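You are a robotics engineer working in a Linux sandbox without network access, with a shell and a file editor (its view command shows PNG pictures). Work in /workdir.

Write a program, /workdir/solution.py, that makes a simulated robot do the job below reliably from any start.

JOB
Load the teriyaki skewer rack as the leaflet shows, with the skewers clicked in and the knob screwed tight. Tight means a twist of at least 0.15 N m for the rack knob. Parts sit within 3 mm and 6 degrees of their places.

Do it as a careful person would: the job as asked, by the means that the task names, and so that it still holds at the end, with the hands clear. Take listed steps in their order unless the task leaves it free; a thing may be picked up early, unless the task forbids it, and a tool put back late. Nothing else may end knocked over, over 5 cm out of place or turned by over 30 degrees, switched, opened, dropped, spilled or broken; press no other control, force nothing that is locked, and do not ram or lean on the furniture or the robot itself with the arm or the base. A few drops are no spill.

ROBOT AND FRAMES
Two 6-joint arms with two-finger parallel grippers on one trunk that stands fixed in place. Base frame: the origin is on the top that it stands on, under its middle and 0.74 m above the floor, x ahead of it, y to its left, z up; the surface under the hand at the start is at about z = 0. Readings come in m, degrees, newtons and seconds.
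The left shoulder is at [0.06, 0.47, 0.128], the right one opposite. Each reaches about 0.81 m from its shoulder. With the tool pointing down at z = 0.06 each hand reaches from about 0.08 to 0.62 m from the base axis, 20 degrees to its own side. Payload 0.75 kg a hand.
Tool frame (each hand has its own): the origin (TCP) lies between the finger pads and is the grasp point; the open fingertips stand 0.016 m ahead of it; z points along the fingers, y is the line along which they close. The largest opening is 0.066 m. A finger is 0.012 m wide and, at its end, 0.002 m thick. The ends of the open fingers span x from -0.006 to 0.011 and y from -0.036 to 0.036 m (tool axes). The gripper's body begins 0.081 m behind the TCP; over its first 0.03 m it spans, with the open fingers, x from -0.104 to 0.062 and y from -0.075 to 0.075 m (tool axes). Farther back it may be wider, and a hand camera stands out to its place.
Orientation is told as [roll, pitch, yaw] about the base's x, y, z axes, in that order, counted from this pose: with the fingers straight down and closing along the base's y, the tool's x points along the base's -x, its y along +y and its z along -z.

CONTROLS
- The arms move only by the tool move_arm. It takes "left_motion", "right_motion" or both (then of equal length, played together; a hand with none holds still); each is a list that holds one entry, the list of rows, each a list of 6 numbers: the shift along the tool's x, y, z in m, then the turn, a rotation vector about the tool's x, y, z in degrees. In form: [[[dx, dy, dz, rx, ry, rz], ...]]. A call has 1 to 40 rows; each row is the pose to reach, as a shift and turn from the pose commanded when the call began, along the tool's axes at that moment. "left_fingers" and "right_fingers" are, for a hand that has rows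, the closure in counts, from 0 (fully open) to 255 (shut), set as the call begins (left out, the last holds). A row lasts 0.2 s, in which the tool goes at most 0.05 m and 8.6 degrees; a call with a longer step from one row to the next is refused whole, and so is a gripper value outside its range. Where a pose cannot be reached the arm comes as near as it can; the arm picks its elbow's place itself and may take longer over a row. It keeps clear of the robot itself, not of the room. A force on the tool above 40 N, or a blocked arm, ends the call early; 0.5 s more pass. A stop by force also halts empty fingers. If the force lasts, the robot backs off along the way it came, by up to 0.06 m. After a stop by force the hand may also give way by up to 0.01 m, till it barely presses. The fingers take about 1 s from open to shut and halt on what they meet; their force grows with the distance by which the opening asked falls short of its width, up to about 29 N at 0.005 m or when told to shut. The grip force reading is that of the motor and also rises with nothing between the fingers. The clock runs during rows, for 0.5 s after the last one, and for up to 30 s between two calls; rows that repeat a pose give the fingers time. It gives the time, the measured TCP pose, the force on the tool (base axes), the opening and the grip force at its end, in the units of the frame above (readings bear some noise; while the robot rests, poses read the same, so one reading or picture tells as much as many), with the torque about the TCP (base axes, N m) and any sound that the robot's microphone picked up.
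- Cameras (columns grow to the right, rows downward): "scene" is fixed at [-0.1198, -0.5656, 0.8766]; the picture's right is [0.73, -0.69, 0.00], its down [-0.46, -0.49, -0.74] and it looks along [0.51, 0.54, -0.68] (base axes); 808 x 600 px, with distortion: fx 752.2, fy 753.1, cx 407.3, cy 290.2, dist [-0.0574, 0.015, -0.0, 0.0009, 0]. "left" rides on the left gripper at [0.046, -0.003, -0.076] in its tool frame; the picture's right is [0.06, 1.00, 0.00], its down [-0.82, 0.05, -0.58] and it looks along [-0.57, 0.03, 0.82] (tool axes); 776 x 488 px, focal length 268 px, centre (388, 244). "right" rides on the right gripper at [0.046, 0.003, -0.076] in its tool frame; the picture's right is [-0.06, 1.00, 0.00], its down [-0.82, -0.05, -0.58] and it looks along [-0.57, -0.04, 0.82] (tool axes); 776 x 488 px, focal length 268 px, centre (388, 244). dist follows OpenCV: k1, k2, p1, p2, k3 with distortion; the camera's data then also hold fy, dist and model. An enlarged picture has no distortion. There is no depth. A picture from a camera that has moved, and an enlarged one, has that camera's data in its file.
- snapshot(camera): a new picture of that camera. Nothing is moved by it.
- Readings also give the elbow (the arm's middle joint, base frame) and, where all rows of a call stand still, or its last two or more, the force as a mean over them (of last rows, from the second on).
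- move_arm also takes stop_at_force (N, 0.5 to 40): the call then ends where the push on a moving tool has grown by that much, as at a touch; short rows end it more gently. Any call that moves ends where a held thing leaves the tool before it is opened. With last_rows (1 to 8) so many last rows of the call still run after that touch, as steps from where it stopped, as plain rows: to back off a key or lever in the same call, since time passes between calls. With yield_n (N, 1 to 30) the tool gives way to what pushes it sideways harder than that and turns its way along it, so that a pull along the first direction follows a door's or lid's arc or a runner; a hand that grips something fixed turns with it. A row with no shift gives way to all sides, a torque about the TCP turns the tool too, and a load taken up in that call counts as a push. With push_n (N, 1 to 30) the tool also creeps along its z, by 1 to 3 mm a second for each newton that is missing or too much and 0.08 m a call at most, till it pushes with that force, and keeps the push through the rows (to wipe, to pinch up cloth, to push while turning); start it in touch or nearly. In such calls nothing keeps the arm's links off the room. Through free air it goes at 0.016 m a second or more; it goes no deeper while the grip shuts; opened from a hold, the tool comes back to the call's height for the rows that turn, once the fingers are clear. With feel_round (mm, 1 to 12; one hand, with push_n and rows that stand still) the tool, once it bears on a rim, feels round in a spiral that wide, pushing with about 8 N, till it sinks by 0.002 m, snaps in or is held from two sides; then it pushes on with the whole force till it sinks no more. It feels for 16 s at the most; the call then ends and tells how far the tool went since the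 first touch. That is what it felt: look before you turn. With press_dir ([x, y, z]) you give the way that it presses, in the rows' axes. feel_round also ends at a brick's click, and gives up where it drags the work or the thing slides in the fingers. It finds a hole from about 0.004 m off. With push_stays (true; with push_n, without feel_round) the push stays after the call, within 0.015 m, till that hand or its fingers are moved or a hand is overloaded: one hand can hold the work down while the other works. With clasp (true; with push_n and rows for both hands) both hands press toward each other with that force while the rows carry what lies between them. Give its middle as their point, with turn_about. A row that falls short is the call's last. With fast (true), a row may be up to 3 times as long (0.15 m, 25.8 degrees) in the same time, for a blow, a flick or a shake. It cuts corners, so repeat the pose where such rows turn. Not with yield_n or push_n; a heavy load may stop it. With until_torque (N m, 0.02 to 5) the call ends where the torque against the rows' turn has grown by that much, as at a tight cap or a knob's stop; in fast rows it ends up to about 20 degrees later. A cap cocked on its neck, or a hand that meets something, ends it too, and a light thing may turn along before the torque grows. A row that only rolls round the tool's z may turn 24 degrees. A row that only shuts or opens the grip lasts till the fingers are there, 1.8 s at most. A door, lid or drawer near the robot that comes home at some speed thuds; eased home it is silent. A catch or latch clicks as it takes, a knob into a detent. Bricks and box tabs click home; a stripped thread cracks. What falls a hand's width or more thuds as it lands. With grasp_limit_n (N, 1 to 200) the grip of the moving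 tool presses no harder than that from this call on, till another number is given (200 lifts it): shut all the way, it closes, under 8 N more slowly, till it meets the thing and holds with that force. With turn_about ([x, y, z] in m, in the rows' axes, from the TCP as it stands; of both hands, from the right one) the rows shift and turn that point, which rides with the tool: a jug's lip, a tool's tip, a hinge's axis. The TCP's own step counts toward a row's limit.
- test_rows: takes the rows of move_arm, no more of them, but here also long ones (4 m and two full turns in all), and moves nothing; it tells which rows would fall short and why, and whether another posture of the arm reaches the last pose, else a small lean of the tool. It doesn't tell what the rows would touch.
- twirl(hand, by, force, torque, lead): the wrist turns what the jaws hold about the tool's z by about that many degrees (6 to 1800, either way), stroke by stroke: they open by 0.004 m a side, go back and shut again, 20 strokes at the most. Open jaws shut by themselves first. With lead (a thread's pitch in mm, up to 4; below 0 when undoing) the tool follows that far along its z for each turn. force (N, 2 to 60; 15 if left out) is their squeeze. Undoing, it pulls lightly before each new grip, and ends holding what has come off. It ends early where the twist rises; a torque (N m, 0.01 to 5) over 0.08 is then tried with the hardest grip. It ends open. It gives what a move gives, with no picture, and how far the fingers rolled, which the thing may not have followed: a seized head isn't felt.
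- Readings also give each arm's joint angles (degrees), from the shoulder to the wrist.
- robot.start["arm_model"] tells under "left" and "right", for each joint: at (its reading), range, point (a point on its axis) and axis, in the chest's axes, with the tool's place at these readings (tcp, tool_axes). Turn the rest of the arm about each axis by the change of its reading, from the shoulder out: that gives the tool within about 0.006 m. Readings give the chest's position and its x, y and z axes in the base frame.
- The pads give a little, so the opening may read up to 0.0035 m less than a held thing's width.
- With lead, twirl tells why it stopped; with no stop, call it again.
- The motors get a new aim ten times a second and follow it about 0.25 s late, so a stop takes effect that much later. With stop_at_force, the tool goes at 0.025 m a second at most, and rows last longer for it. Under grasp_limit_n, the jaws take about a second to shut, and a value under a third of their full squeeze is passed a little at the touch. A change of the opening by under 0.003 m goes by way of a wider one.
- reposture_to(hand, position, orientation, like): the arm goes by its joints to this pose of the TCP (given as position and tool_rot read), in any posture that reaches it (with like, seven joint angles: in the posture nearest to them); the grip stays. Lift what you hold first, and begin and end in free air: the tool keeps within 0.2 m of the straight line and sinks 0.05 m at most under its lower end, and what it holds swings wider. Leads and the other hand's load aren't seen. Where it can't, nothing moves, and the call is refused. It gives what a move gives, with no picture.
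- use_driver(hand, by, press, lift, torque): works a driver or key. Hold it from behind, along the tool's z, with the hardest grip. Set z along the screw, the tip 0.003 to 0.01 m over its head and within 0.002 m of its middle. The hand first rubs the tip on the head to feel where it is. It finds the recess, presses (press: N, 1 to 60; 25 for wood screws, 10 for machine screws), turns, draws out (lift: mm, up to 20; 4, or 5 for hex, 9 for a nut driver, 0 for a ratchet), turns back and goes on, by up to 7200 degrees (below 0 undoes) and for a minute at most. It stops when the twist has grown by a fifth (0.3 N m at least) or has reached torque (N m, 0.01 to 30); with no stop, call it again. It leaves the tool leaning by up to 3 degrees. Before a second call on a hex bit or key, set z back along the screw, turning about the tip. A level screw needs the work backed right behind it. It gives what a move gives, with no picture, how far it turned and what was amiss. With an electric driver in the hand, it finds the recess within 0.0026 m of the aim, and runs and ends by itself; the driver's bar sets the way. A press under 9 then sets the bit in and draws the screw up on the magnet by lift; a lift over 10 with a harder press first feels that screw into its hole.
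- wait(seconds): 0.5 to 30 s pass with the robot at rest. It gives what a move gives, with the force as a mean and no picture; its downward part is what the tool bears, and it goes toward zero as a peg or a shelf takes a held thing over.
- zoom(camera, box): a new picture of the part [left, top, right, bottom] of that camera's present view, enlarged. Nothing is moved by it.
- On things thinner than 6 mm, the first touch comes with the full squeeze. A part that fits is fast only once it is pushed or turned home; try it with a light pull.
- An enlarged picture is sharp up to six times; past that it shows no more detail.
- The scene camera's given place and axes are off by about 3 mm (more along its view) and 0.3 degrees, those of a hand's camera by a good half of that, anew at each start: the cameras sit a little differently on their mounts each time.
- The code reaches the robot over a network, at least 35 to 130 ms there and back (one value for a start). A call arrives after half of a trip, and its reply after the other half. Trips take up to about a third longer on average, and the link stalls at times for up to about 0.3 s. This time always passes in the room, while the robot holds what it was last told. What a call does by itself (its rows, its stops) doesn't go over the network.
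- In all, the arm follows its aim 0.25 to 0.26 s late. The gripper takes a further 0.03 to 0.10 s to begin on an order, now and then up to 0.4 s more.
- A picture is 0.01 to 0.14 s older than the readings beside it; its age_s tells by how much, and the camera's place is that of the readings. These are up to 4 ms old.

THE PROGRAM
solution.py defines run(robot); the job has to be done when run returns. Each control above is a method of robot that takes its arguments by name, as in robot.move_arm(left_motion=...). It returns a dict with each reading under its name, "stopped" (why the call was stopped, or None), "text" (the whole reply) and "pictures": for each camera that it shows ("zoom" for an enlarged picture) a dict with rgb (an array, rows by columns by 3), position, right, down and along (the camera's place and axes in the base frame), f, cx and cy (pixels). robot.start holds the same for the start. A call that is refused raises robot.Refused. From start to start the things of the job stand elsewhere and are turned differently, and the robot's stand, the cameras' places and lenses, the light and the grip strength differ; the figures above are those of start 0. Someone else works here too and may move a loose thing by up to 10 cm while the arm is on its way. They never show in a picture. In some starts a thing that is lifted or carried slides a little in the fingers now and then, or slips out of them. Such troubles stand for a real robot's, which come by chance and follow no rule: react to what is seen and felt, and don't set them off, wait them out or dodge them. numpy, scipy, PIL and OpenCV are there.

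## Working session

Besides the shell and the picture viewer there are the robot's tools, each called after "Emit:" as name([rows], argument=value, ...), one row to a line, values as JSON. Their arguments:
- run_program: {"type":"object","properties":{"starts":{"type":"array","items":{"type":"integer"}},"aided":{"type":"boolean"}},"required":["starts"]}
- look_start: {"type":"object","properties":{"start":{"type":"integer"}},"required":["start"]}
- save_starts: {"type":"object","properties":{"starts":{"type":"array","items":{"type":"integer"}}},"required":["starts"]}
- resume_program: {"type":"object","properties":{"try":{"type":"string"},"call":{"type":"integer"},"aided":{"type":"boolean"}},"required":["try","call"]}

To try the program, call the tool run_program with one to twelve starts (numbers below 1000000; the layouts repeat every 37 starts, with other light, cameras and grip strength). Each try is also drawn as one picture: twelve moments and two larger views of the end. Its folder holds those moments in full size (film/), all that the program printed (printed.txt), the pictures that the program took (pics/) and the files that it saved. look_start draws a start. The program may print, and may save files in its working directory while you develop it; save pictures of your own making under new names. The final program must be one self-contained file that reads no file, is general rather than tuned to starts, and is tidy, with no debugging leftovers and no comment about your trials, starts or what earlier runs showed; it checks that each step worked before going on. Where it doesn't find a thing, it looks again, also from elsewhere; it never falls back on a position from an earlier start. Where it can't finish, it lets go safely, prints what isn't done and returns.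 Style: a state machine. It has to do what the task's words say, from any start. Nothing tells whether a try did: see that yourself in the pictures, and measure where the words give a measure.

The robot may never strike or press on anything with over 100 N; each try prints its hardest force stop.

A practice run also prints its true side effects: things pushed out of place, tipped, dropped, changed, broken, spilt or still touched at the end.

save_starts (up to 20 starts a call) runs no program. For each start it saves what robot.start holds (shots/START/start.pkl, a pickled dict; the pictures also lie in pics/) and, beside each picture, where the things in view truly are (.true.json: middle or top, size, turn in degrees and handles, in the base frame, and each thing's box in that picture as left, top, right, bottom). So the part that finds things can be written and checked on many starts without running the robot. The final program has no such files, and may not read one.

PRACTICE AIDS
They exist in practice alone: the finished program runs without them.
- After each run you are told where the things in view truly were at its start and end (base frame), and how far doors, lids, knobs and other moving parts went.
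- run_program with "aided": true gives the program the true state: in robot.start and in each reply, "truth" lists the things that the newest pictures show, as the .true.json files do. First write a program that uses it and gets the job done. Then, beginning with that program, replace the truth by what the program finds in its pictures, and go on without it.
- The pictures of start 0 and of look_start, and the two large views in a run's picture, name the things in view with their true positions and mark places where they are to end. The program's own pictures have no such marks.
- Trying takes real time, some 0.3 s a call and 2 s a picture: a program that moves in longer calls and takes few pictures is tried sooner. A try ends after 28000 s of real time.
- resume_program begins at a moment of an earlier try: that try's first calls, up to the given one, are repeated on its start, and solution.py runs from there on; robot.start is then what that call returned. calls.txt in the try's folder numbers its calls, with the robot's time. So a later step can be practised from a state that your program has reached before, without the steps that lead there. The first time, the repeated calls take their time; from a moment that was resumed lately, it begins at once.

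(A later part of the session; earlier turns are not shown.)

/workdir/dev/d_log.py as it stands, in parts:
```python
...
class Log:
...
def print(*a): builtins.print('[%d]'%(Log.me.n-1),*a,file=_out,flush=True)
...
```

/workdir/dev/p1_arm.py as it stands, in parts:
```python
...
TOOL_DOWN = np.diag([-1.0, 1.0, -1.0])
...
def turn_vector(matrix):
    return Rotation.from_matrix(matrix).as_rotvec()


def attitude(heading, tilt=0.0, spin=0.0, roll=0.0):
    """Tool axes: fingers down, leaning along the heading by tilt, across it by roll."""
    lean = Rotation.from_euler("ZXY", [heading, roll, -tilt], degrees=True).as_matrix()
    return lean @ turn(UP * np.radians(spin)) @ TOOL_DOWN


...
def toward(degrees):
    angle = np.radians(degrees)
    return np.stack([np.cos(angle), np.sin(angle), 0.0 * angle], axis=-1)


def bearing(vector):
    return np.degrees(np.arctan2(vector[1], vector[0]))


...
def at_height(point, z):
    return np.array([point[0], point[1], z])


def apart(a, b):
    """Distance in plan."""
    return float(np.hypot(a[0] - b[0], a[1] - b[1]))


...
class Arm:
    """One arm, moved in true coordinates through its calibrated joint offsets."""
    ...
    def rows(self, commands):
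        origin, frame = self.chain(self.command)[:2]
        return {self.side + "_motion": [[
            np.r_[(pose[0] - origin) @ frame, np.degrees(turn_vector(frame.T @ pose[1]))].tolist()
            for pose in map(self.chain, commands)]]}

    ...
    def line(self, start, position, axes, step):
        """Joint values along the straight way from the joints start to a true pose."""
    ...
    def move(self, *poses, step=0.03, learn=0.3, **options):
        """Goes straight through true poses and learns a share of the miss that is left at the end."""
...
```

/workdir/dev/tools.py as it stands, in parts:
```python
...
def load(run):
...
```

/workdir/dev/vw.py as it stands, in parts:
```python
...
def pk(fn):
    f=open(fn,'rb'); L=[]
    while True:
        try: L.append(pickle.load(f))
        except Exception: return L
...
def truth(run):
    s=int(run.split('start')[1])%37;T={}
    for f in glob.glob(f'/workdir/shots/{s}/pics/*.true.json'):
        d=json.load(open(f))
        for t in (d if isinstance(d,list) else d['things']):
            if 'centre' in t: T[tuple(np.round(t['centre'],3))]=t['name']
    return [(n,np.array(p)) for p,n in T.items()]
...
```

```bash
cd /workdir; cat dev/p2_vision.py; cat dev/d_log.py; cat dev/e_head0.py; cat dev/e3.py; cat dev/e10.py; cat dev/vw.py; cat dev/show.py
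```

```text
# ------------------------------------------------------------------ vision

class Plan:
    """A square piece of a picture, redrawn as if it lay on a level plane seen from above."""

    def __init__(self, view, middle, half, grain, axes=np.eye(3)):
        self.middle, self.grain, self.axes = np.asarray(middle, float), grain, axes
        self.reach = int(half / grain)
        steps = np.arange(-self.reach, self.reach + 1) * grain
        self.x, self.y = np.meshgrid(steps, steps)
        pixels = view.project(self.middle + np.dstack([self.x, self.y]) @ axes[:, :2].T).astype(np.float32)
        self.seen = ((pixels > 1) & (pixels < view.size - 2)).all(axis=-1)
        self.rgb = cv2.remap(view.rgb, pixels, None, cv2.INTER_LINEAR, borderMode=cv2.BORDER_REPLICATE)
        self.rgb = self.rgb.astype(np.float32)

    def point(self, column, row):
        return self.middle + self.axes[:, :2] @ (np.array([column, row]) - self.reach) * self.grain

    def peak(self, score, within):
        """The best place on a score map within a distance of the middle, and its score."""
        allowed = np.where((np.hypot(self.x, self.y) <= within) & self.seen, score, -9.0)[1:-1, 1:-1]
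        row, column = np.add(np.unravel_index(allowed.argmax(), allowed.shape), 1)
        shifts = [np.clip((a - c) / min(2 * (a + c - 2 * b), -1e-9), -0.5, 0.5)
                  for a, b, c in (score[row, column - 1:column + 2], score[row - 1:row + 2, column])]
        return self.point(column + shifts[0], row + shifts[1]), float(allowed.max())


def slopes(image, blur):
    smooth = cv2.GaussianBlur(image, (0, 0), blur)
    return cv2.Sobel(smooth, -1, 1, 0, scale=1 / 8), cv2.Sobel(smooth, -1, 0, 1, scale=1 / 8)


def edge_field(rgb, blur=1.2, faint=2.0):
    """Edge directions as doubled angles, so that it is all one which side is the brighter."""
    gx, gy = slopes(rgb, blur)
    xx, yy, xy = (gx * gx).sum(axis=-1), (gy * gy).sum(axis=-1), (gx * gy).sum(axis=-1)
    level = cv2.dilate(xx + yy, np.ones((5, 5))) + faint ** 2
    return (xx - yy) / level, 2 * xy / level


def ring_kernel(radii, grain):
    reach = int(max(radii) / grain) + 3
    x, y = np.meshgrid(*[np.arange(-reach, reach + 1)] * 2)
    rings = [np.exp(-0.5 * ((np.hypot(x, y) - radius / grain) / 0.8) ** 2) for radius in radii]
    return sum(ring / ring.sum() for ring in rings) / len(rings), np.arctan2(y, x)


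def ring_score(plan, radii):
    """How well circular edges of these radii are met round each point, up to about 0.8."""
    weight, angle = ring_kernel(radii, plan.grain)
    first, second = edge_field(plan.rgb)
    return cv2.filter2D(first, -1, weight * np.cos(2 * angle)) + cv2.filter2D(second, -1, weight * np.sin(2 * angle))


def grain_at(view, point):
    return np.linalg.norm(point - view.eye) / view.focal


def find_rings(view, guess, radii, within, axes=np.eye(3)):
    grain = max(grain_at(view, guess), max(radii) / 70)
    plan = Plan(view, guess, within + max(radii) + 6 * grain, grain, axes)
    return plan.peak(ring_score(plan, radii), within)


def find_rod(view, foot, top, radius, within):
    """Fits the two outlines of a rod; within bounds the sideways shift of its foot and its top."""
    across = unit(np.cross(top - foot, view.eye - foot))
    grain = max(0.0001, 0.7 * grain_at(view, (foot + top) / 2))
    reach = int((max(within) + radius) / grain) + 5
    parts = np.linspace(0, 1, 80)
    points = (foot + np.outer(parts, top - foot))[:, None] + np.outer(np.arange(-reach, reach + 1) * grain, across)
    strip = cv2.remap(view.rgb, view.project(points).astype(np.float32), None, cv2.INTER_LINEAR,
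                      borderMode=cv2.BORDER_REPLICATE)
    edges = np.maximum(edge_field(strip.astype(np.float32), 1.0, 1.5)[0], 0)
    sides = [ndimage.shift(edges, (0, side * radius / grain), order=1) for side in (-1, 1)]
    both = (np.minimum(*sides) + sides[0] + sides[1]) / 3
    low, high = np.meshgrid(*[np.arange(-limit, limit + 1e-9, grain / 2) for limit in within])
    columns = reach + (low[..., None] + (high - low)[..., None] * parts) / grain
    rows = np.broadcast_to(np.arange(len(parts)), columns.shape)
    score = ndimage.map_coordinates(both, [rows, columns], order=1).mean(axis=-1)
    best = np.unravel_index(score.argmax(), score.shape)
    return foot + low[best] * across, top + high[best] * across, float(score[best])


import pickle, time, builtins
np.set_printoptions(precision=2,suppress=True,linewidth=170)
_out=open('out.txt','w')
class Log:
    me=None
    def __init__(s,robot):
        s.r=robot; s.start=robot.start; s.Refused=robot.Refused; s.n=0; Log.me=s
        s.f=open('log.pkl','wb'); s.put('start',{},robot.start,0)
    def put(s,name,kw,rep,dt):
        d={k:v for k,v in rep.items() if k!='pictures'}
        d['pictures']={c:{k:v for k,v in p.items() if k!='rgb'} for c,p in rep.get('pictures',{}).items()}
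        pickle.dump((s.n,name,kw,d,dt),s.f); s.f.flush(); s.n+=1
        if name not in('zoom','snapshot'):
            x=[l for l in rep['text'].split('\n') if not l.startswith(('left_','right_','chest','clock','left joints','right joints'))]
            if x or rep['stopped']: print('  >>',name,rep['stopped'],x)
    def __getattr__(s,name):
        def f(**kw):
            t=time.time(); rep=getattr(s.r,name)(**kw); s.put(name,kw,rep,time.time()-t); return rep
        return f
def print(*a): builtins.print('[%d]'%(Log.me.n-1),*a,file=_out,flush=True)
_vf=open('views.pkl','wb')
def _wrap(fn):
    def g(self,*a,**k):
        v=fn(self,*a,**k); d=dict(v.__dict__); d.pop('rgb'); d['n']=Log.me.n-1; d['side']=self.side; d['joints']=self.joints; d['errors']=self.errors; d['gap']=self.gap;d['nominal']=self.nominal_mount
        import sys; d['by']=sys._getframe(1).f_code.co_name
        pickle.dump(d,_vf); _vf.flush(); return v
    return g
Arm.look=_wrap(Arm.look); Arm.look_closely=_wrap(Arm.look_closely)
def arms(robot):
    L=Arm(robot,'left'); R=Arm(robot,'right')
    L.errors=np.r_[np.radians([0,.01,.18,-1.08,.05,-.67]),np.array([-.85,1.82,2.69])/1e3,np.radians([.05,.22,-.03,-.14,-.01,.08])]
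    R.errors=np.r_[np.radians([0,.29,-.35,-1.55,1.67,-4.18]),np.array([1.73,.76,-.48])/1e3,np.radians([.04,.2,-.04,-.15,-.21,-.36])]
    L.read(L.reply);R.read(R.reply)
    return L,R
def A(*a): return np.array(a,float)
def st(a,s=''): print(s,'tcp',a.tcp*1e3,'cmd-meas',(a.true_pose(a.goal,a.errors)[0]-a.tcp)*1e3,'F',a.force,'gap',a.gap,a.reply[a.side+'_grasp_force'],'sag',np.degrees(a.bias))
def prep(robot):
    if 'left_position' not in robot.start: robot.start.update(robot.wait(seconds=.5))
    robot=Log(robot)
    for c in ('left','right'):
        if c not in robot.start['pictures']: robot.start['pictures'][c]=robot.snapshot(camera=c)['pictures'][c]
    return robot
TOUR={'left':[(0.25,0.42,0.30,-10,0,0),(0.36,0.44,0.30,-15,0,0),(0.34,0.33,0.28,0,-50,0),(0.22,0.30,0.26,10,20,0),(0.22,0.22,0.24,25,50,0),(0.30,0.20,0.30,-15,0,0),(0.30,0.17,0.26,0,40,20),(0.30,0.17,0.26,0,40,-20),(0.33,0.15,0.25,0,130,0),(0.33,0.15,0.25,0,70,0),(0.28,0.05,0.24,15,50,0),(0.25,0.07,0.24,0,-20,0)],
'right':[(0.28,-0.40,0.28,0,0,0),(0.22,-0.30,0.26,15,-40,0),(0.30,-0.25,0.28,-15,0,0),(0.30,-0.17,0.26,0,-40,20),(0.30,-0.17,0.26,0,-40,-20),(0.33,-0.15,0.25,0,-130,0),(0.33,-0.12,0.25,0,-70,0),(0.28,-0.05,0.24,20,-40,0),(0.28,-0.12,0.24,0,20,0)]}
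def tour(arm):
    views=[];rd=[]
    for x,y,z,t,s,r in TOUR[arm.side]:
        p=np.array([x,y,z]); arm.move((p,attitude(bearing(p-arm.shoulder),t,s,r)))
        views.append(arm.look()); rd.append(arm.joints)
    t=time.time();n=calibrate(arm,views,rd);e=arm.errors
    print(arm.side,n,np.degrees(e[:6]),e[6:9]*1e3,np.degrees(e[9:]),time.time()-t)
    return views
def run(robot):
    robot=Log(robot)
    L=Arm(robot,'left'); R=Arm(robot,'right')
    for a in (L,R): a.move((at_height(a.tcp,.3),a.axes))
    L.move(((.25,.42,.3),attitude(0)))
    tour(R); R.move(((.28,-.35,.28),attitude(20)))
    tour(L)
PLACES={'right':[(.25,-.28),(.25,-.1),(.4,-.1)],'left':[(.2,.12),(.37,.13),(.42,.3),(.48,.45),(.3,.42),(.2,.38)]}
def scan(a):
    for p in PLACES[a.side]:
        p=A(*p,.02);a.travel(p,attitude(a.heading_to(p)),.26);a.look_closely(p,.12)
def run(robot):
    robot=Log(robot)
    L=Arm(robot,'left'); R=Arm(robot,'right')
    for a in (L,R): a.move((at_height(a.tcp,.3),a.axes))
    L.move(((.25,.42,.3),attitude(0)))
    tour(R);scan(R); R.move(((.28,-.35,.28),attitude(20)))
    tour(L);scan(L)
    for r in (.125,.15):
      for t,s in [(15,0),(0,0),(-10,0),(-20,0),(15,-90),(0,-90),(15,-130),(15,-160)]:
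        p=at_height(L.shoulder+toward(-10)*r,.022);a=attitude(s-10,t)
        w=L.line(L.joints,at_height(p,.2),a,.03);w2=L.line(w[-1],p,a,.03)
        rep=robot.r.test_rows(**L.rows([w[-1],w2[-1]]));print(r,t,s,{k:v for k,v in rep.items() if k!='text' and v})
import pickle, glob, os, sys
from mont import mont
_src=''.join(open('/workdir/dev/'+f).read() for f in ('p1_arm.py','p2_vision.py') if os.path.exists('/workdir/dev/'+f))
open('/workdir/dev/_lib.py','w').write(_src)
from _lib import *
np.set_printoptions(precision=2,suppress=True,linewidth=170)
class LV(View):
    def __init__(s): pass
    @property
    def rgb(s):
        if '_rgb' not in s.__dict__: s._rgb=np.ascontiguousarray(cv2.imread(s.file)[:,:,::-1])
        return s._rgb
def pk(fn):
    f=open(fn,'rb'); L=[]
    while True:
        try: L.append(pickle.load(f))
        except Exception: return L
def views(run):
    run='/workdir/runs/'+run
    files=sorted(glob.glob(run+'/pics/*.png'),key=lambda s:int(os.path.basename(s).split('_')[0]))
    files=[x for x in files if not os.path.basename(x).startswith('000_')]
    ns=[n for n,name,kw,d,dt in pk(run+'/log.pkl') if name in('zoom','snapshot')]
    if len(files)!=len(ns): print('warning',len(files),len(ns))
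    fm=dict(zip(ns,files[max(0,len(files)-len(ns)):]));V=[]
    for d in pk(run+'/views.pkl'):
        v=LV();v.__dict__.update(d);v.file=fm.get(d['n']);V.append(v)
    return V
def fake(v):
    a=Arm.__new__(Arm);a.shoulder=np.array([.06,.47 if v.side=='left' else -.47,.128]);a.nominal_mount=v.nominal;return a
def replace(v,e):
    a=fake(v);v.place(a.true_pose(v.joints,e),a.mount(e))
def plan(v,c,half,z,px):
    g=np.arange(-half,half,px);X,Y=np.meshgrid(c[0]+g,c[1]-g)
    return cv2.remap(v.rgb,v.project(np.dstack([X,Y,0*X+z])).astype(np.float32),None,cv2.INTER_CUBIC)[:,:,::-1].copy()
def bgr(v): return v.rgb[:,:,::-1].copy()
def dots(im,px,col=(0,255,0),r=1):
    for p in np.reshape(px,(-1,2)):
        if np.abs(p).max()<1e4: cv2.circle(im,tuple(int(x) for x in np.round(p*16)),int(r*16),col,-1 if r<3 else 1,cv2.LINE_AA,4)
import re,json
def tour_views(run):
    V=views(run)[:21];fn=f'/workdir/runs/{run}/err.pkl'
    if not os.path.exists(fn):
        E={}
        for side in('left','right'):
            W=[v for v in V if v.side==side];a=fake(W[0]);a.errors=np.zeros(15);a.read=lambda r:0;a.reply=0
            calibrate(a,W,[v.joints for v in W]);E[side]=a.errors
        pickle.dump(E,open(fn,'wb'))
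    E=pickle.load(open(fn,'rb'))
    for v in V: replace(v,E[v.side])
    return V
def truth(run):
    s=int(run.split('start')[1])%37;T={}
    for f in glob.glob(f'/workdir/shots/{s}/pics/*.true.json'):
        d=json.load(open(f))
        for t in (d if isinstance(d,list) else d['things']):
            if 'centre' in t: T[tuple(np.round(t['centre'],3))]=t['name']
    return [(n,np.array(p)) for p,n in T.items()]
TOURS=[os.path.basename(r) for r in sorted(glob.glob('/workdir/runs/005_*')+glob.glob('/workdir/runs/016_*'))]
import sys,glob,os,cv2
from mont import mont
run=sys.argv[1]
if run=='last': run=sorted(os.listdir('/workdir/runs'))[-1]
fs=sorted(glob.glob(f'/workdir/runs/{run}/pics/*.png'),key=lambda s:int(os.path.basename(s).split('_')[0]))
fs=[f for f in fs if not os.path.basename(f).startswith('000_')]
fs=eval('fs'+sys.argv[2]) if len(sys.argv)>2 else fs
ims=[]
for f in fs:
    im=cv2.imread(f);im=im[(im.shape[0]-int(im.shape[1]*.629))//2:][:int(im.shape[1]*.629)];cv2.putText(im,os.path.basename(f)[:-4],(5,30),0,1,(0,255,255),2);ims.append(im)
mont(ims,'/workdir/pics/m1.png',int(sys.argv[3]) if len(sys.argv)>3 else 4,int(sys.argv[4]) if len(sys.argv)>4 else 400)
```

```bash
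cd /workdir; cat runs/020_start121/out.txt | cut -c1-420; for r in 44 120 149 111 41; do grep -E "^\[[0-9]+\] (left|right) " runs/020_start$r/out.txt; grep ">>" runs/020_start$r/out.txt | cut -c1-200; done
```

```text
[21] right 461 [-0.    0.14  0.06 -0.26 -0.87  2.45] [ 0.66 -1.54 -0.98] [ 0.21  0.24  0.04  0.13 -0.1  -0.49] 2.593735933303833
[52] left 796 [-0.   -0.3  -0.17 -1.05 -0.99 -2.08] [-0.41  0.4   0.49] [ 0.08  0.22 -0.02 -0.04 -0.07 -0.6 ] 4.068369150161743
[64] 0.125 15 0 {'left hand would fall short': "row 2 (row 2: the arm would meet the robot's body; short by 0.081 m and 0.0 degrees; no clear posture reaches the last pose from here)"}
[64] 0.125 0 0 {'left hand would fall short': "row 2 (row 2: the arm would meet the robot's body; short by 0.083 m and 0.0 degrees; no clear posture reaches the last pose from here)"}
[64] 0.125 -10 0 {'left hand would fall short': "row 2 (row 2: the arm would meet the robot's body; short by 0.081 m and 0.0 degrees; no clear posture reaches the last pose from here)"}
[64] 0.125 -20 0 {'left hand would fall short': "row 2 (row 2: the arm would meet the robot's body; short by 0.079 m and 0.0 degrees; no clear posture reaches the last pose from here; it does with the tool turned by [24.0, 16.0, -8.0] degrees about the base axes)"}
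[64] 0.125 15 -90 {'left hand would fall short': "row 2 (row 2: the arm would meet the robot's body; short by 0.086 m and 0.0 degrees; no clear posture reaches the last pose from here)"}
[64] 0.125 0 -90 {'left hand would fall short': "row 2 (row 2: the arm would meet the robot's body; short by 0.083 m and 0.0 degrees; no clear posture reaches the last pose from here)"}
[64] 0.125 15 -130 {'left hand would fall short': "row 2 (row 2: the arm would meet the robot's body; short by 0.084 m and 0.0 degrees; no clear posture reaches the last pose from here)"}
[64] 0.125 15 -160 {'left hand would fall short': "row 2 (row 2: the arm would meet the robot's body; short by 0.081 m and 0.0 degrees; no clear posture reaches the last pose from here; it does with the tool turned by [18.0, 24.0, -6.0] degrees about the base axes)"}
[64] 0.15 15 0 {'left hand would fall short': "row 2 (row 2: the arm would meet the robot's body; short by 0.032 m and 0.0 degrees; no clear posture reaches the last pose from here; it does with the tool turned by [3.0, 15.0, 0.0] degrees about the base axes)"}
[64] 0.15 0 0 {}
[64] 0.15 -10 0 {}
[64] 0.15 -20 0 {}
[64] 0.15 15 -90 {'left hand would fall short': "row 2 (row 2: the arm would meet the robot's body; short by 0.082 m and 0.0 degrees; no clear posture reaches the last pose from here)"}
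[64] 0.15 0 -90 {'left hand would fall short': "row 2 (row 2: the arm would meet the robot's body; short by 0.081 m and 0.0 degrees; no clear posture reaches the last pose from here)"}
[64] 0.15 15 -130 {'left hand would fall short': "row 2 (row 2: the arm would meet the robot's body; short by 0.057 m and 0.0 degrees; no clear posture reaches the last pose from here; it does with the tool turned by [2.0, 15.0, -3.0] degrees about the base axes)"}
[64] 0.15 15 -160 {}
[21] right 272 [-0.    0.27 -0.34 -0.19  0.52 -3.6 ] [-1.39 -0.02  2.07] [-0.12 -0.16 -0.03  0.1   0.02  0.25] 5.8104541301727295
[52] left 1647 [ 0.   -0.18  0.13  1.88 -1.41 -0.84] [0.44 0.96 0.34] [ 0.15  0.18 -0.02 -0.11  0.02 -0.4 ] 7.015490770339966
[21] right 483 [ 0.    0.33 -0.32  2.85 -1.21 -1.4 ] [1.26 2.08 0.46] [-0.06 -0.03 -0.04 -0.18 -0.3   0.11] 3.4420833587646484
[52] left 2000 [ 0.    0.31  0.17 -0.15  0.81 -1.6 ] [-0.68 -2.1  -0.47] [ 0.07 -0.12  0.02 -0.12 -0.11 -0.24] 3.8447840213775635
[21] right 466 [ 0.    0.02  0.17 -2.26 -0.79 -4.05] [ 0.43 -0.93 -0.75] [ 0.09  0.18 -0.01  0.06 -0.31 -0.46] 4.779852628707886
[52] left 1335 [-0.   -0.02 -0.12  3.17 -0.12  0.01] [-0.41  1.46  1.78] [-0.27  0.04 -0.02  0.12 -0.24 -0.26] 6.421380996704102
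[21] right 360 [ 0.    0.25 -0.31 -1.55  1.79 -4.04] [-3.08 -1.39  0.91] [ 0.1   0.2  -0.01  0.06 -0.39 -0.69] 4.607921838760376
[52] left 2165 [-0.    0.05  0.   -1.09  0.22 -0.85] [ 0.07 -0.53  1.78] [-0.02 -0.03  0.   -0.13 -0.02 -0.74] 5.2547523975372314
[21] right 842 [-0.    0.48 -0.36 -2.1   0.07 -2.44] [-2.55  0.99  3.82] [-0.1  -0.14 -0.04  0.12 -0.39 -0.28] 2.6504666805267334
[52] left 1603 [-0.   -0.1  -0.14 -2.46 -0.13 -2.9 ] [-1.15  0.3   1.06] [-0.11  0.01 -0.02  0.04  0.31 -0.25] 4.992502450942993
```

```bash
cd /workdir; cat dev/e5.py; cat dev/e7.py; cat dev/e8.py; cat dev/e9.py; cat dev/mont.py
```

```text
def sz(robot,box=(235,170,405,380)): robot.zoom(camera='scene',box=list(box))
def att(L,p,t=15): return attitude(bearing(p-L.shoulder),t)
def skewer(robot,L,sk,so):
    a=att(L,sk)
    L.move((at_height(L.tcp,.22),L.axes),(at_height(sk,.22),a),gap=.022); L.settle(at_height(sk,.2),a)
    f,s=find_rings(L.look_closely(sk,.02),sk,[.006],.006); print('ferrule',f*1e3,s)
    L.settle(at_height(f,.145),a); st(L)
    L.grip(0); st(L); held=(f-L.tcp)@L.axes
    L.move((at_height(f,.18),a),step=.005); st(L)
    b=att(L,so)
    L.move((at_height(f,.22),a),(at_height(so,.22),b),step=.02); L.settle(at_height(so,.18),b)
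    g=L.tcp+L.axes@held; v=L.look_closely(g,.025); f,s=find_rings(v,g,[.006],.008); print('held',(f-g)*1e3,s)
    off=L.tcp-f
    L.settle(at_height(so+off,.176),b)
    for z in [.17,.164,.156,.153,.15,.147,.144]:
        ok=L.move((at_height(so+off,z),b),learn=0,step=.003); st(L,round(z,3))
        if not ok or 'snap' in L.reply['text']: break
    p=L.tcp.copy()
    L.move((p-UP*.001,b),learn=0);L.grip(.022);L.move((at_height(p,.22),b),step=.01)
def food(robot,L,p,so,h,zr,zg=.0275):
    a=att(L,p); gp=A(.003,0,.01)
    L.move((at_height(L.tcp,.23),L.axes),(at_height(p,.23),a),gap=.066); L.settle(at_height(p,.075),a)
    f,s=find_rings(L.look_closely(p,.03),p,[.0043,.0057],.01); print('bore',f*1e3,s)
    L.settle(at_height(f-a@gp,.055),a);L.move((at_height(f-a@gp,zg),a),step=.008); st(L)
    L.grip(0,grasp_limit_n=10); st(L); held=(f-L.tcp)@L.axes; L.look()
    b=attitude(h,15)
    L.move((at_height(f,.23),a),(at_height(so,.23),b),step=.02); st(L)
    g=L.tcp+L.axes@held; v=L.look_closely(g,.025); f,s=find_rings(v,g,[.0043,.0057],.008); print('held',(f-g)*1e3,s)
    off=L.tcp-f
    L.settle(at_height(so+off,.205),b);L.look()
    for z in [.198,.19,.18,.165]+list(np.arange(.15,zr-.001,-.005)):
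        ok=L.move((at_height(so+off,z),b),learn=0,step=.004); st(L,round(z,3))
        if L.tcp[2]-z>.004: break
    sz(robot)
    L.grip(L.gap+.01);st(L);L.move((at_height(L.tcp,.23),b),step=.015);L.look();sz(robot)
SA,SB,SC=A(.3005,.1431,.0263),A(.3882,.1932,.0263),A(.3874,.0919,.0263)
def run(robot):
    robot=prep(robot); L,R=arms(robot)
    skewer(robot,L,A(.4085,.279,.021),SC)
    skewer(robot,L,A(.409,.321,.021),SA)
    skewer(robot,L,A(.4096,.3643,.021),SB)
    for so in (SA,SB,SC):
        for h in (-90,-10):
            L.move((at_height(so-.02*toward(h),.225),attitude(h,15)))
            f,t,s=find_rod(L.look_closely([so,so+UP*.15],.01),so+UP*.005,so+UP*.135,.0023,(.002,.008));print('rod',(f-so)*1e3,(t-so)*1e3,s)
    food(robot,L,A(.2385,.374,.0295),SA,-10,.11)
    food(robot,L,A(.2595,.305,.0295),SB,-100,.11)
    food(robot,L,A(.2175,.443,.0295),SC,-50,.11)
def sz(robot,box=(235,170,405,380)): robot.zoom(camera='scene',box=list(box))
def tri(L,p,radii,poses,within=.012,m=.03):
    E=[];R=[]
    for q,a in poses:
        L.move((q,a)); v=L.look_closely(p,m); f,s=find_rings(v,p,radii,within);E.append(v.eye);R.append(unit(f-v.eye));print('  ring',f*1e3,s)
    x=meet(np.array(E),np.array(R))[0];print('tri',x*1e3);return x
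SA,SB,SC=A(.3005,.1431,.0263),A(.3882,.1932,.0263),A(.3874,.0919,.0263)
ST=(SA+SB+SC)/3
def run(robot):
    robot=prep(robot); L,R=arms(robot)
    p=A(.4783,.4677,.014);a=attitude(10)
    L.move((at_height(ST,.24),attitude(-30)),(at_height(p,.24),a),gap=.04)
    p=tri(L,p,[.004,.012],[(p+[-.02,0,.05],a),(p+[.035,0.006,.05],a)])
    L.settle(p+UP*.022,a);L.move((p+UP*.0085,a),step=.004);st(L);L.look()
    L.grip(0,grasp_limit_n=200);st(L);hub=(p-L.tcp)@L.axes;ax=L.axes
    b=attitude(-60)
    L.move((at_height(p,.06),a),step=.01);L.move((at_height(p,.24),a),(at_height(ST,.24),b),step=.02);L.settle(at_height(ST,.225),b);L.look()
    g=L.tcp+L.axes@hub;h,s=find_rings(L.look_closely(g,.02),g,[.004,.012],.006);print('hub',(h-g)*1e3,s)
    for k in range(3):
        g=h+L.axes@ax.T@(toward(10+120*k)*.058-UP*.009);f,s=find_rings(L.look_closely(g,.02),g,[.0039,.0093],.008);print('ring',bearing(f-h),apart(f,h),s)
        if k==0: dy=bearing(SC-ST)-bearing(f-h)
    hub=(h-L.tcp)@L.axes;b=attitude(-60+dy);t=ST-b@hub
    L.settle(at_height(t,.216),b)
    for z in np.arange(.213,.17,-.003):
        ok=L.move((at_height(t,z),b),learn=0,step=.004); st(L,round(z,3))
        if L.tcp[2]-z>.004 and L.force[2]>5: break
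    L.look();sz(robot)
    L.move((L.tcp,b),learn=0);L.grip(.04);L.move((at_height(t,.24),b),step=.01);L.look();sz(robot)
    p=A(.1896,.199,.02);a=attitude(-60)
    L.move((at_height(p,.24),a),gap=.05)
    p=tri(L,p,[.0145],[(p+UP*.05-.02*toward(-60),a),(p+UP*.05+.03*toward(-60),a)])
    L.settle(p+UP*.022,a);L.move((p+UP*.001,a),step=.004);st(L);L.look()
    L.grip(0);st(L);held=(p-L.tcp)@L.axes;print(held)
    L.move((at_height(p,.24),a),(at_height(ST,.24),b),step=.02);L.settle(at_height(ST,.218),b);L.look();sz(robot)
SA,SB,SC=A(.3005,.1431,.0263),A(.3882,.1932,.0263),A(.3874,.0919,.0263)
ST=(SA+SB+SC)/3
def run(robot):
    robot=prep(robot); L,R=arms(robot)
    h0=bearing(ST-L.shoulder)
    for h in list(range(116,40,-4))+list(range(30,-50,-15)):
        L.move((L.tcp,attitude(h0+h)),learn=0)
        print(h,(L.tcp-at_height(ST,0))*1e3,L.force,L.reply['left_ft_torque'],np.degrees(L.goal-L.joints)[5].round(2),L.gap,L.reply['chest position'])
    print(L.reply['text'])
    for k in range(3): print(robot.wait(seconds=1)['left_ft_torque'])
    L.move((L.tcp,L.axes),learn=0)
    L.grip(.045)
    L.move((at_height(ST,.24),L.axes))
def sz(robot,box=(235,170,405,380)): robot.zoom(camera='scene',box=list(box))
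def food(robot,L,p,so,h,zr,zg):
    hd=bearing(p-L.shoulder);a=attitude(hd,20); gp=A(.003,0,.01);d=toward(hd)
    L.move((at_height(L.tcp,.23),L.axes),(at_height(p-d*.06,.23),a),gap=.066);L.look_closely(p,.04)
    for q in (p-d*.04+UP*.05,p+d*.025+UP*.05):
        L.move((q,a));f,s=find_rings(L.look_closely(p,.03),p,[.0043,.0057],.01); print('bore',f*1e3,s)
    f=p
    L.settle(at_height(f-a@gp,p[2]+.025),a);L.move((at_height(f-a@gp,zg),a),step=.008); st(L);L.look_closely(p,.03)
    L.grip(0,grasp_limit_n=12); st(L); held=(f-L.tcp)@L.axes; L.look_closely(p,.03)
    b=attitude(h,20)
    L.move((at_height(f,.08),a),(at_height(f-d*.06,.23),a),(at_height(so,.23),b),step=.02); st(L)
    g=L.tcp+L.axes@held; v=L.look_closely(g,.03); f,s=find_rings(v,g,[.0043,.0057],.008); print('held',(f-g)*1e3,s)
    off=L.tcp-g
    L.settle(at_height(so+off,.21),b)
    for z in [.198,.19,.18,.165,.15,zr]:
        ok=L.move((at_height(so+off,z),b),learn=0,step=.004); st(L,round(z,3))
    L.look_closely(L.tcp,.03)
    L.grip(L.gap+.01);st(L);L.move((at_height(L.tcp,.23),b),step=.015);L.look_closely([so,so+UP*.14],.02)
SA,SB,SC=A(.3005,.1431,.0263),A(.3882,.1932,.0263),A(.3874,.0919,.0263)
def run(robot):
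    robot=prep(robot); L,R=arms(robot)
    food(robot,L,A(.247,-.0295,.0295),SA,-10,.135,.029)
    food(robot,L,A(.317,-.0335,.0235),SA,-10,.135,.029)
    food(robot,L,A(.391,-.0365,.0455),SA,-10,.135,.04)
    L.move((A(.22,.25,.23),attitude(-50)));sz(robot)
import sys, cv2, numpy as np
def mont(ims, out, cols=3, w=640):
    ims=[cv2.imread(i) if isinstance(i,str) else i for i in ims]
    h=max(int(i.shape[0]*w/i.shape[1]) for i in ims)
    rows=(len(ims)+cols-1)//cols
    M=np.zeros((rows*h,cols*w,3),np.uint8)
    for k,i in enumerate(ims):
        hh=int(i.shape[0]*w/i.shape[1])
        M[(k//cols)*h:(k//cols)*h+hh,(k%cols)*w:(k%cols+1)*w]=cv2.resize(i,(w,hh),interpolation=cv2.INTER_AREA)
    cv2.imwrite(out,M)
if __name__=='__main__':
    mont(sys.argv[4:],sys.argv[1],int(sys.argv[2]),int(sys.argv[3]))
```

```bash
cd /workdir/dev; cat > t5.py <<'E'
from vw import *
for s in range(12):
    T=truth('start%d'%s)
    ch=sorted([(round(apart(p,[.06,.47]),3),round(bearing(p-[.06,.47,0])),) for n,p in T if 'chicken' in n])
    print(s,ch[:4],[(n[:6],tuple(p[:2].round(3).tolist())) for n,p in T if any(k in n for k in('knob','brace','spider','rack'))])
print(sorted(set(n for n,p in T)))
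E
python t5.py; python show.py 020_start121 '[9:12]+fs[24:30]' 3 520; head -c 1500 ../shots/0/pics/*scene*.true.json
```

```text
0 [(0.162, -9), (0.204, -27), (0.229, -1), (0.26, -39)] [('skewer', (0.361, 0.145))]
1 [(0.135, -26), (0.17, -50), (0.205, -21), (0.225, -64)] [('skewer', (0.379, 0.095))]
2 [(0.189, 2), (0.203, -19), (0.239, -35), (0.261, 2)] [('skewer', (0.36, 0.144))]
3 [(0.14, -9), (0.185, -30), (0.206, 0), (0.239, -17)] [('skewer', (0.391, 0.146))]
4 [(0.138, -1), (0.159, -28), (0.206, -45), (0.209, 1)] [('skewer', (0.361, 0.145))]
5 [(0.164, 6), (0.172, -19), (0.208, -38), (0.236, 4)] [('skewer', (0.371, 0.135))]
6 [(0.176, -13), (0.176, 11), (0.204, -33), (0.247, -9)] [('skewer', (0.368, 0.14))]
7 [(0.127, -9), (0.158, -35), (0.199, -5), (0.209, -51)] [('skewer', (0.361, 0.145))]
8 [(0.164, -17), (0.167, 8), (0.191, -39), (0.235, -14)] [('skewer', (0.389, 0.14))]
9 [(0.156, -8), (0.196, -28), (0.223, -1), (0.252, -40)] [('skewer', (0.376, 0.135))]
10 [(0.174, -6), (0.199, -27), (0.244, -41), (0.244, -3)] [('skewer', (0.361, 0.145))]
11 [(0.154, -24), (0.164, 2), (0.176, -48), (0.226, -22)] [('skewer', (0.361, 0.145))]
['broccoli crown', 'chicken chunk', 'mushroom cap', 'pineapple chunk', 'skewer rack']
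{"time_s": 0.0, "things": [{"name": "skewer rack", "centre": [0.361, 0.145, 0.094], "size": [0.2, 0.2, 0.188], "yaw": -90.0, "tilt": 0, "foot_top_z": [0.0, 0.188], "box": [260, 247, 386, 380]}, {"name": "chicken chunk", "centre": [0.22, 0.445, 0.02], "size": [0.038, 0.035, 0.024], "yaw": 107.0, "tilt": 0, "foot_top_z": [0.008, 0.032], "box": [138, 267, 164, 290]}, {"name": "chicken chunk", "centre": [0.241, 0.376, 0.02], "size": [0.038, 0.035, 0.024], "yaw": 154.0, "tilt": 0, "foot_top_z": [0.008, 0.032], "box": [171, 282, 195, 305]}, {"name": "chicken chunk", "centre": [0.262, 0.307, 0.02], "size": [0.038, 0.035, 0.024], "yaw": -159.0, "tilt": 0, "foot_top_z": [0.008, 0.032], "box": [203, 295, 229, 320]}, {"name": "mushroom cap", "centre": [0.25, -0.027, 0.021], "size": [0.044, 0.042, 0.022], "yaw": 118.0, "tilt": 0, "foot_top_z": [0.01, 0.032], "box": [323, 419, 355, 447]}, {"name": "mushroom cap", "centre": [0.247, -0.099, 0.021], "size": [0.044, 0.042, 0.022], "yaw": 165.0, "tilt": 0, "foot_top_z": [0.01, 0.032], "box": [355, 451, 387, 480]}, {"name": "mushroom cap", "centre": [0.243, -0.171, 0.021], "size": [0.044, 0.042, 0.022], "yaw": -148.0, "tilt": 0, "foot_top_z": [0.01, 0.032], "box": [390, 485, 422, 517]}, {"name": "chicken chunk", "centre": [0.289, 0.466, 0.02], "size": [0.038, 0.035, 0.024], "yaw": 169.0, "tilt": 0, "foot_top_z": [0.008, 0.032], "box": [169, 245, 193, 266]}, {"name": "chicken chunk", "centre": [0.31, 0.397, 0.02], "size": [0.038, 0.035, 0.024], 
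```

View /workdir/pics/m1.png

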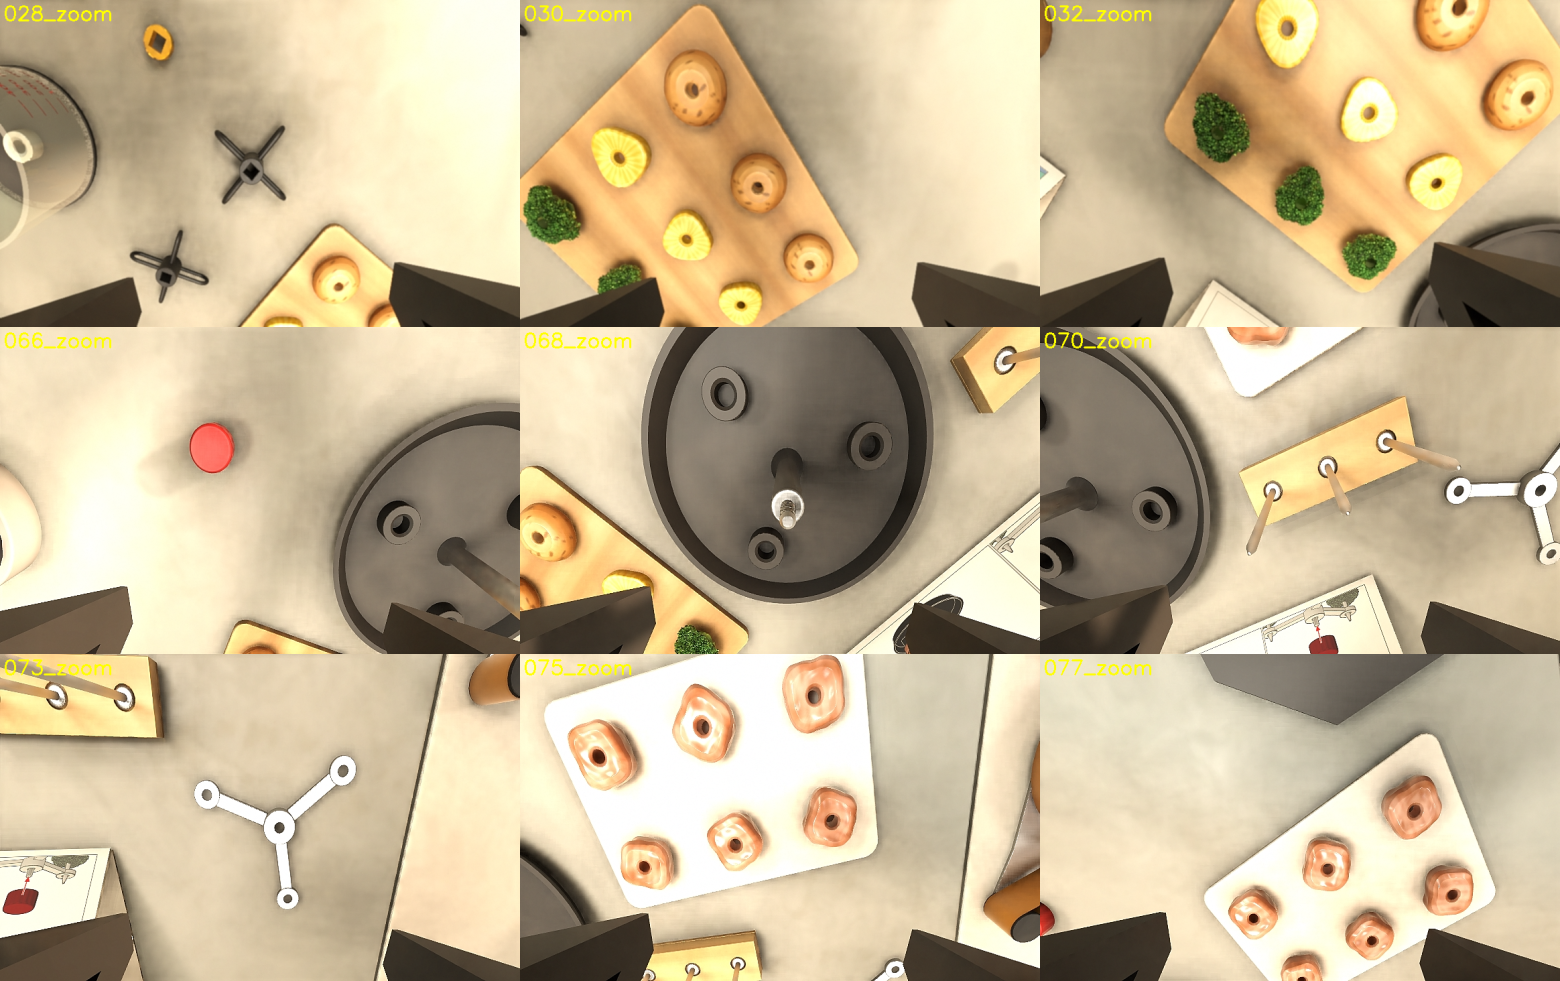

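```bash
cd /workdir/dev; sed -i "s/'cmd-meas',(a.true_pose(a.goal,a.errors)\[0\]-a.tcp)\*1e3,//" e_head0.py; cat > e11.py <<'E'
import re
def run(robot):
    robot=Log(robot)
    L=Arm(robot,'left')
    for gap in (.066,.048):
      L.move(((.27,.42,.2),attitude(0)),gap=gap)
      for b in ((-10,) if gap>.06 else (-10,-28,8)):
        for s in (0,30,-30,-90,-130,-160,160,130):
          out=[]
          for t in (-40,-25,-10,0,15,30,45):
            a=attitude(s+b,t)
            p=[at_height(L.shoulder+toward(b)*r,.028) for r in (.22,.09)]
            w=L.line(L.joints,p[0],attitude(b+s/2),.03);w=L.line(w[-1],p[0],a,.03);w2=L.line(w[-1],p[1],a,.03)
            t0=time.time();rep=robot.r.test_rows(**L.rows([w[-1],w2[-1]]));x=rep.get('left hand would fall short','')
            m=re.findall(r'row (\d): ([^;]*); short by ([\d.]+)',x)
            out.append('%s%s %.3f'%(m[-1][1][-4:],len(m),.09+float(m[-1][2])) if m else 'ok')
          print(gap,b,s,out,round(time.time()-t0,2))
E
cat p1_arm.py p2_vision.py d_log.py e_head0.py e11.py > ../solution.py
```

```text
(no output)
```

Emit:
run_program(starts=[7])

```text
start 7: the program ran to its end; ended at 24 s after 226 calls; force stops 0; side effects: none; picture: runs/021_start7/film.png
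truly, at the start (base frame, m): skewer rack middle [0.361, 0.145, 0.094], turned -90.0 degrees; chicken chunk middle [0.186, 0.451, 0.02], turned 92.0 degrees; chicken chunk middle [0.189, 0.379, 0.02], turned 139.0 degrees; chicken chunk middle [0.191, 0.307, 0.02], turned -174.0 degrees; mushroom cap middle [0.233, -0.007, 0.021], turned 119.0 degrees; mushroom cap middle [0.231, -0.079, 0.021], turned 166.0 degrees; mushroom cap middle [0.228, -0.151, 0.021], turned -147.0 degrees; chicken chunk middle [0.258, 0.454, 0.02], turned 154.0 degrees; chicken chunk middle [0.261, 0.382, 0.02], turned -159.0 degrees; chicken chunk middle [0.263, 0.31, 0.02], turned -112.0 degrees; pineapple chunk middle [0.304, -0.01, 0.018], turned -179.0 degrees; pineapple chunk middle [0.302, -0.083, 0.018], turned -132.0 degrees; pineapple chunk middle [0.3, -0.155, 0.018], turned -85.0 degrees; broccoli crown middle [0.378, -0.012, 0.029], turned -148.0 degrees; broccoli crown middle [0.375, -0.084, 0.029], turned -101.0 degrees; broccoli crown middle [0.372, -0.156, 0.029], turned -54.0 degrees
truly, at the end (base frame, m): skewer rack middle [0.361, 0.145, 0.094], turned -90.0 degrees; chicken chunk middle [0.186, 0.451, 0.02], turned 92.0 degrees; chicken chunk middle [0.189, 0.379, 0.02], turned 139.0 degrees; chicken chunk middle [0.191, 0.307, 0.02], turned -174.0 degrees; mushroom cap middle [0.233, -0.007, 0.021], turned 119.0 degrees; mushroom cap middle [0.231, -0.079, 0.021], turned 166.0 degrees; mushroom cap middle [0.228, -0.151, 0.021], turned -147.0 degrees; chicken chunk middle [0.258, 0.454, 0.02], turned 154.0 degrees; chicken chunk middle [0.261, 0.382, 0.02], turned -159.0 degrees; chicken chunk middle [0.263, 0.31, 0.02], turned -112.0 degrees; pineapple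 chunk middle [0.304, -0.01, 0.018], turned -179.0 degrees; pineapple chunk middle [0.302, -0.083, 0.018], turned -132.0 degrees; pineapple chunk middle [0.3, -0.155, 0.018], turned -85.0 degrees; broccoli crown middle [0.378, -0.012, 0.029], turned -148.0 degrees; broccoli crown middle [0.375, -0.084, 0.029], turned -101.0 degrees; broccoli crown middle [0.372, -0.156, 0.029], turned -54.0 degrees
```

```bash
cd /workdir; cat runs/$(ls runs | tail -1)/out.txt | tr -d "'"
```

```text
[1] 0.066 -10 0 [body1 0.122, body1 0.123, body1 0.130, body1 0.137, body1 0.183, body1 0.209, ture1 0.106] 0.15
[1] 0.066 -10 30 [body1 0.137, body1 0.140, body1 0.152, body1 0.160, body1 0.176, body1 0.194, body1 0.214] 0.14
[1] 0.066 -10 -30 [body1 0.143, body1 0.144, body1 0.157, body1 0.165, body1 0.178, body1 0.196, body1 0.220] 0.14
[1] 0.066 -10 -90 [body1 0.181, body1 0.175, body1 0.173, body1 0.173, body1 0.172, body1 0.179, body1 0.179] 0.14
[1] 0.066 -10 -130 [body1 0.214, body1 0.189, body1 0.177, body1 0.170, body1 0.162, body1 0.152, body1 0.146] 0.15
[1] 0.066 -10 -160 [body1 0.112, body1 0.103, body1 0.180, body1 0.151, body1 0.137, body1 0.129, body1 0.128] 0.17
[1] 0.066 -10 160 [body1 0.117, body1 0.105, body1 0.177, body1 0.155, body1 0.139, body1 0.131, body1 0.130] 0.15
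[1] 0.066 -10 130 [body1 0.213, body1 0.189, body1 0.184, body1 0.179, body1 0.169, body1 0.160, body1 0.153] 0.15
[2] 0.048 -10 0 [body1 0.124, body1 0.125, body1 0.132, body1 0.140, body1 0.183, body1 0.209, ture1 0.106] 0.14
[2] 0.048 -10 30 [body1 0.132, body1 0.137, body1 0.148, body1 0.156, body1 0.176, body1 0.194, body1 0.214] 0.14
[2] 0.048 -10 -30 [body1 0.139, body1 0.141, body1 0.154, body1 0.163, body1 0.175, body1 0.196, body1 0.220] 0.14
[2] 0.048 -10 -90 [body1 0.181, body1 0.165, body1 0.165, body1 0.164, body1 0.164, body1 0.179, body1 0.179] 0.22
[2] 0.048 -10 -130 [body1 0.214, body1 0.189, body1 0.173, body1 0.164, body1 0.154, body1 0.146, body1 0.139] 0.17
[2] 0.048 -10 -160 [body1 0.112, body1 0.103, body1 0.180, body1 0.150, body1 0.138, body1 0.126, body1 0.125] 0.17
[2] 0.048 -10 160 [body1 0.117, body1 0.105, body1 0.177, body1 0.155, body1 0.139, body1 0.131, body1 0.130] 0.16
[2] 0.048 -10 130 [body1 0.213, body1 0.188, body1 0.176, body1 0.172, body1 0.164, body1 0.154, body1 0.147] 0.16
[2] 0.048 -28 0 [body1 0.126, body1 0.125, body1 0.132, body1 0.139, body1 0.189, body1 0.213, body1 0.114] 0.15
[2] 0.048 -28 30 [body1 0.138, body1 0.137, body1 0.148, body1 0.159, body1 0.175, body1 0.190, body1 0.220] 0.14
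[2] 0.048 -28 -30 [body1 0.140, body1 0.141, body1 0.155, body1 0.163, body1 0.177, body1 0.193, body1 0.218] 0.15
[2] 0.048 -28 -90 [body1 0.177, body1 0.171, body1 0.171, body1 0.171, body1 0.171, body1 0.171, body1 0.172] 0.15
[2] 0.048 -28 -130 [body1 0.219, body1 0.187, body1 0.178, body1 0.170, body1 0.159, body1 0.145, body1 0.143] 0.17
[2] 0.048 -28 -160 [body1 0.135, der)1 0.119, der)1 0.117, der)1 0.114, der)1 0.111, der)1 0.109, der)1 0.107] 0.14
[2] 0.048 -28 160 [body1 0.117, body1 0.104, body1 0.178, body1 0.155, body1 0.139, body1 0.133, body1 0.132] 0.16
[2] 0.048 -28 130 [body1 0.218, body1 0.186, body1 0.179, body1 0.174, body1 0.162, body1 0.153, body1 0.147] 0.15
[2] 0.048 8 0 [body1 0.124, body1 0.127, body1 0.134, body1 0.143, body1 0.189, body1 0.211, ture1 0.108] 0.13
[2] 0.048 8 30 [body1 0.140, body1 0.141, body1 0.157, body1 0.165, body1 0.176, body1 0.196, body1 0.219] 0.16
[2] 0.048 8 -30 [body1 0.131, body1 0.136, body1 0.148, body1 0.156, body1 0.183, body1 0.202, body1 0.213] 0.13
[2] 0.048 8 -90 [body1 0.178, body1 0.165, body1 0.167, body1 0.167, body1 0.167, body1 0.183, body1 0.185] 0.14
[2] 0.048 8 -130 [body1 0.216, body1 0.188, body1 0.179, body1 0.173, body1 0.164, body1 0.154, body1 0.147] 0.17
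[2] 0.048 8 -160 [body1 0.116, body1 0.103, body1 0.182, body1 0.156, body1 0.141, body1 0.133, body1 0.131] 0.2
[2] 0.048 8 160 [body1 0.120, body1 0.107, body1 0.177, body1 0.148, body1 0.136, body1 0.126, body1 0.125] 0.17
[2] 0.048 8 130 [body1 0.220, body1 0.185, body1 0.174, body1 0.166, body1 0.154, body1 0.146, body1 0.139] 0.17
```

```bash
cd /workdir/dev; cat > t5.py <<'E'
from vw import *
np.set_printoptions(precision=3)
for s in (0,1,2,3,41,44,121):
    st=pickle.load(open(f'/workdir/shots/{s}/start.pkl','rb'))
    for side in ('left','right'):
        ax=Rotation.from_euler("xyz", st[side + "_tool_rot"], degrees=True).as_matrix() @ TOOL_DOWN
        p=st['pictures'][side];C=np.array([p["right"], p["down"], p["along"]]).T
        print(s,side,(np.array(p['position'])-st[side+'_position'])@ax*1e3,np.degrees(turn_vector(ax.T@C)))
print({k:v for k,v in p.items() if k!='rgb'},st['right_position'],st['right_tool_rot'])
L=pk('/workdir/runs/020_start121/log.pkl')
for n,name,kw,d,dt in L[52:58]:
    print(name,dt,{k:v for k,v in d.items() if k in('left_position','left_tool_rot','pictures','clock')}, d['text'][:200] if name=='zoom' else '')
E
python t5.py
```

```text
0 left [ 47.793  -3.683 -75.936] [-28.197 -26.534  83.625]
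0 right [ 46.256   2.065 -74.826] [-26.949 -28.636  90.232]
1 left [ 48.093  -1.655 -75.88 ] [-28.004 -26.395  83.592]
1 right [ 47.237   2.67  -74.412] [-26.834 -28.459  90.238]
2 left [ 47.765  -2.205 -75.968] [-28.019 -26.431  83.651]
2 right [ 47.285   2.239 -74.791] [-26.828 -28.557  90.267]
3 left [ 48.364  -2.935 -75.796] [-28.052 -26.405  83.65 ]
3 right [ 46.73    2.007 -74.62 ] [-26.882 -28.513  90.182]
41 left [ 45.37   -3.833 -76.136] [-27.988 -26.444  83.673]
41 right [ 45.473   3.096 -75.031] [-26.761 -28.542  90.221]
44 left [ 47.561  -1.963 -76.368] [-28.1   -26.487  83.528]
44 right [ 47.049   2.369 -75.015] [-26.862 -28.573  90.179]
121 left [ 45.494  -1.582 -75.916] [-28.239 -26.395  83.639]
121 right [ 46.72    3.607 -74.523] [-26.991 -28.44   90.198]
{'position': array([ 0.349, -0.466,  0.278]), 'right': array([ 0.054,  0.999, -0.001]), 'down': array([ 0.828, -0.044,  0.559]), 'along': array([ 0.559, -0.031, -0.829]), 'f': 267.6, 'cx': 388.0, 'cy': 244.0, 'age_s': 0.021} [0.3948, -0.4698, 0.2023] [-0.1, 1.1, 0.3]
snapshot 1.14005446434021 {'pictures': {'left': {'position': array([0.245, 0.117, 0.316]), 'right': array([0.988, 0.156, 0.004]), 'down': array([ 0.125, -0.807,  0.577]), 'along': array([ 0.094, -0.57 , -0.817]), 'f': 267.6, 'cx': 388.0, 'cy': 244.0, 'age_s': 0.017}}} 
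move_arm 2.115654706954956 {'clock': 81.7, 'left_position': [0.2021, 0.1251, 0.2578], 'left_tool_rot': [1.0, 1.4, -70.1], 'pictures': {}} 
zoom 0.940399169921875 {'pictures': {'zoom': {'position': array([0.184, 0.167, 0.335]), 'right': array([0.918, 0.395, 0.021]), 'down': array([ 0.319, -0.77 ,  0.553]), 'along': array([ 0.235, -0.501, -0.833]), 'f': 580.4, 'cx': 391.3, 'cy': 529.2, 'age_s': 0.038}}} 2.17 times; it has an f, cx and cy of its own
move_arm 1.117021083831787 {'clock': 84.1, 'left_position': [0.372, 0.1361, 0.2566], 'left_tool_rot': [1.0, 1.9, -49.2], 'pictures': {}} 
zoom 0.6166398525238037 {'pictures': {'zoom': {'position': array([0.341, 0.168, 0.334]), 'right': array([0.717, 0.696, 0.022]), 'down': array([ 0.574, -0.609,  0.548]), 'along': array([ 0.395, -0.38 , -0.836]), 'f': 580.4, 'cx': 395.6, 'cy': 529.2, 'age_s': 0.041}}} 2.17 times; it has an f, cx and cy of its own
move_arm 1.1502718925476074 {'clock': 86.4, 'left_position': [0.4178, 0.3047, 0.2563], 'left_tool_rot': [1.0, 1.4, -27.3], 'pictures': {}} 
```

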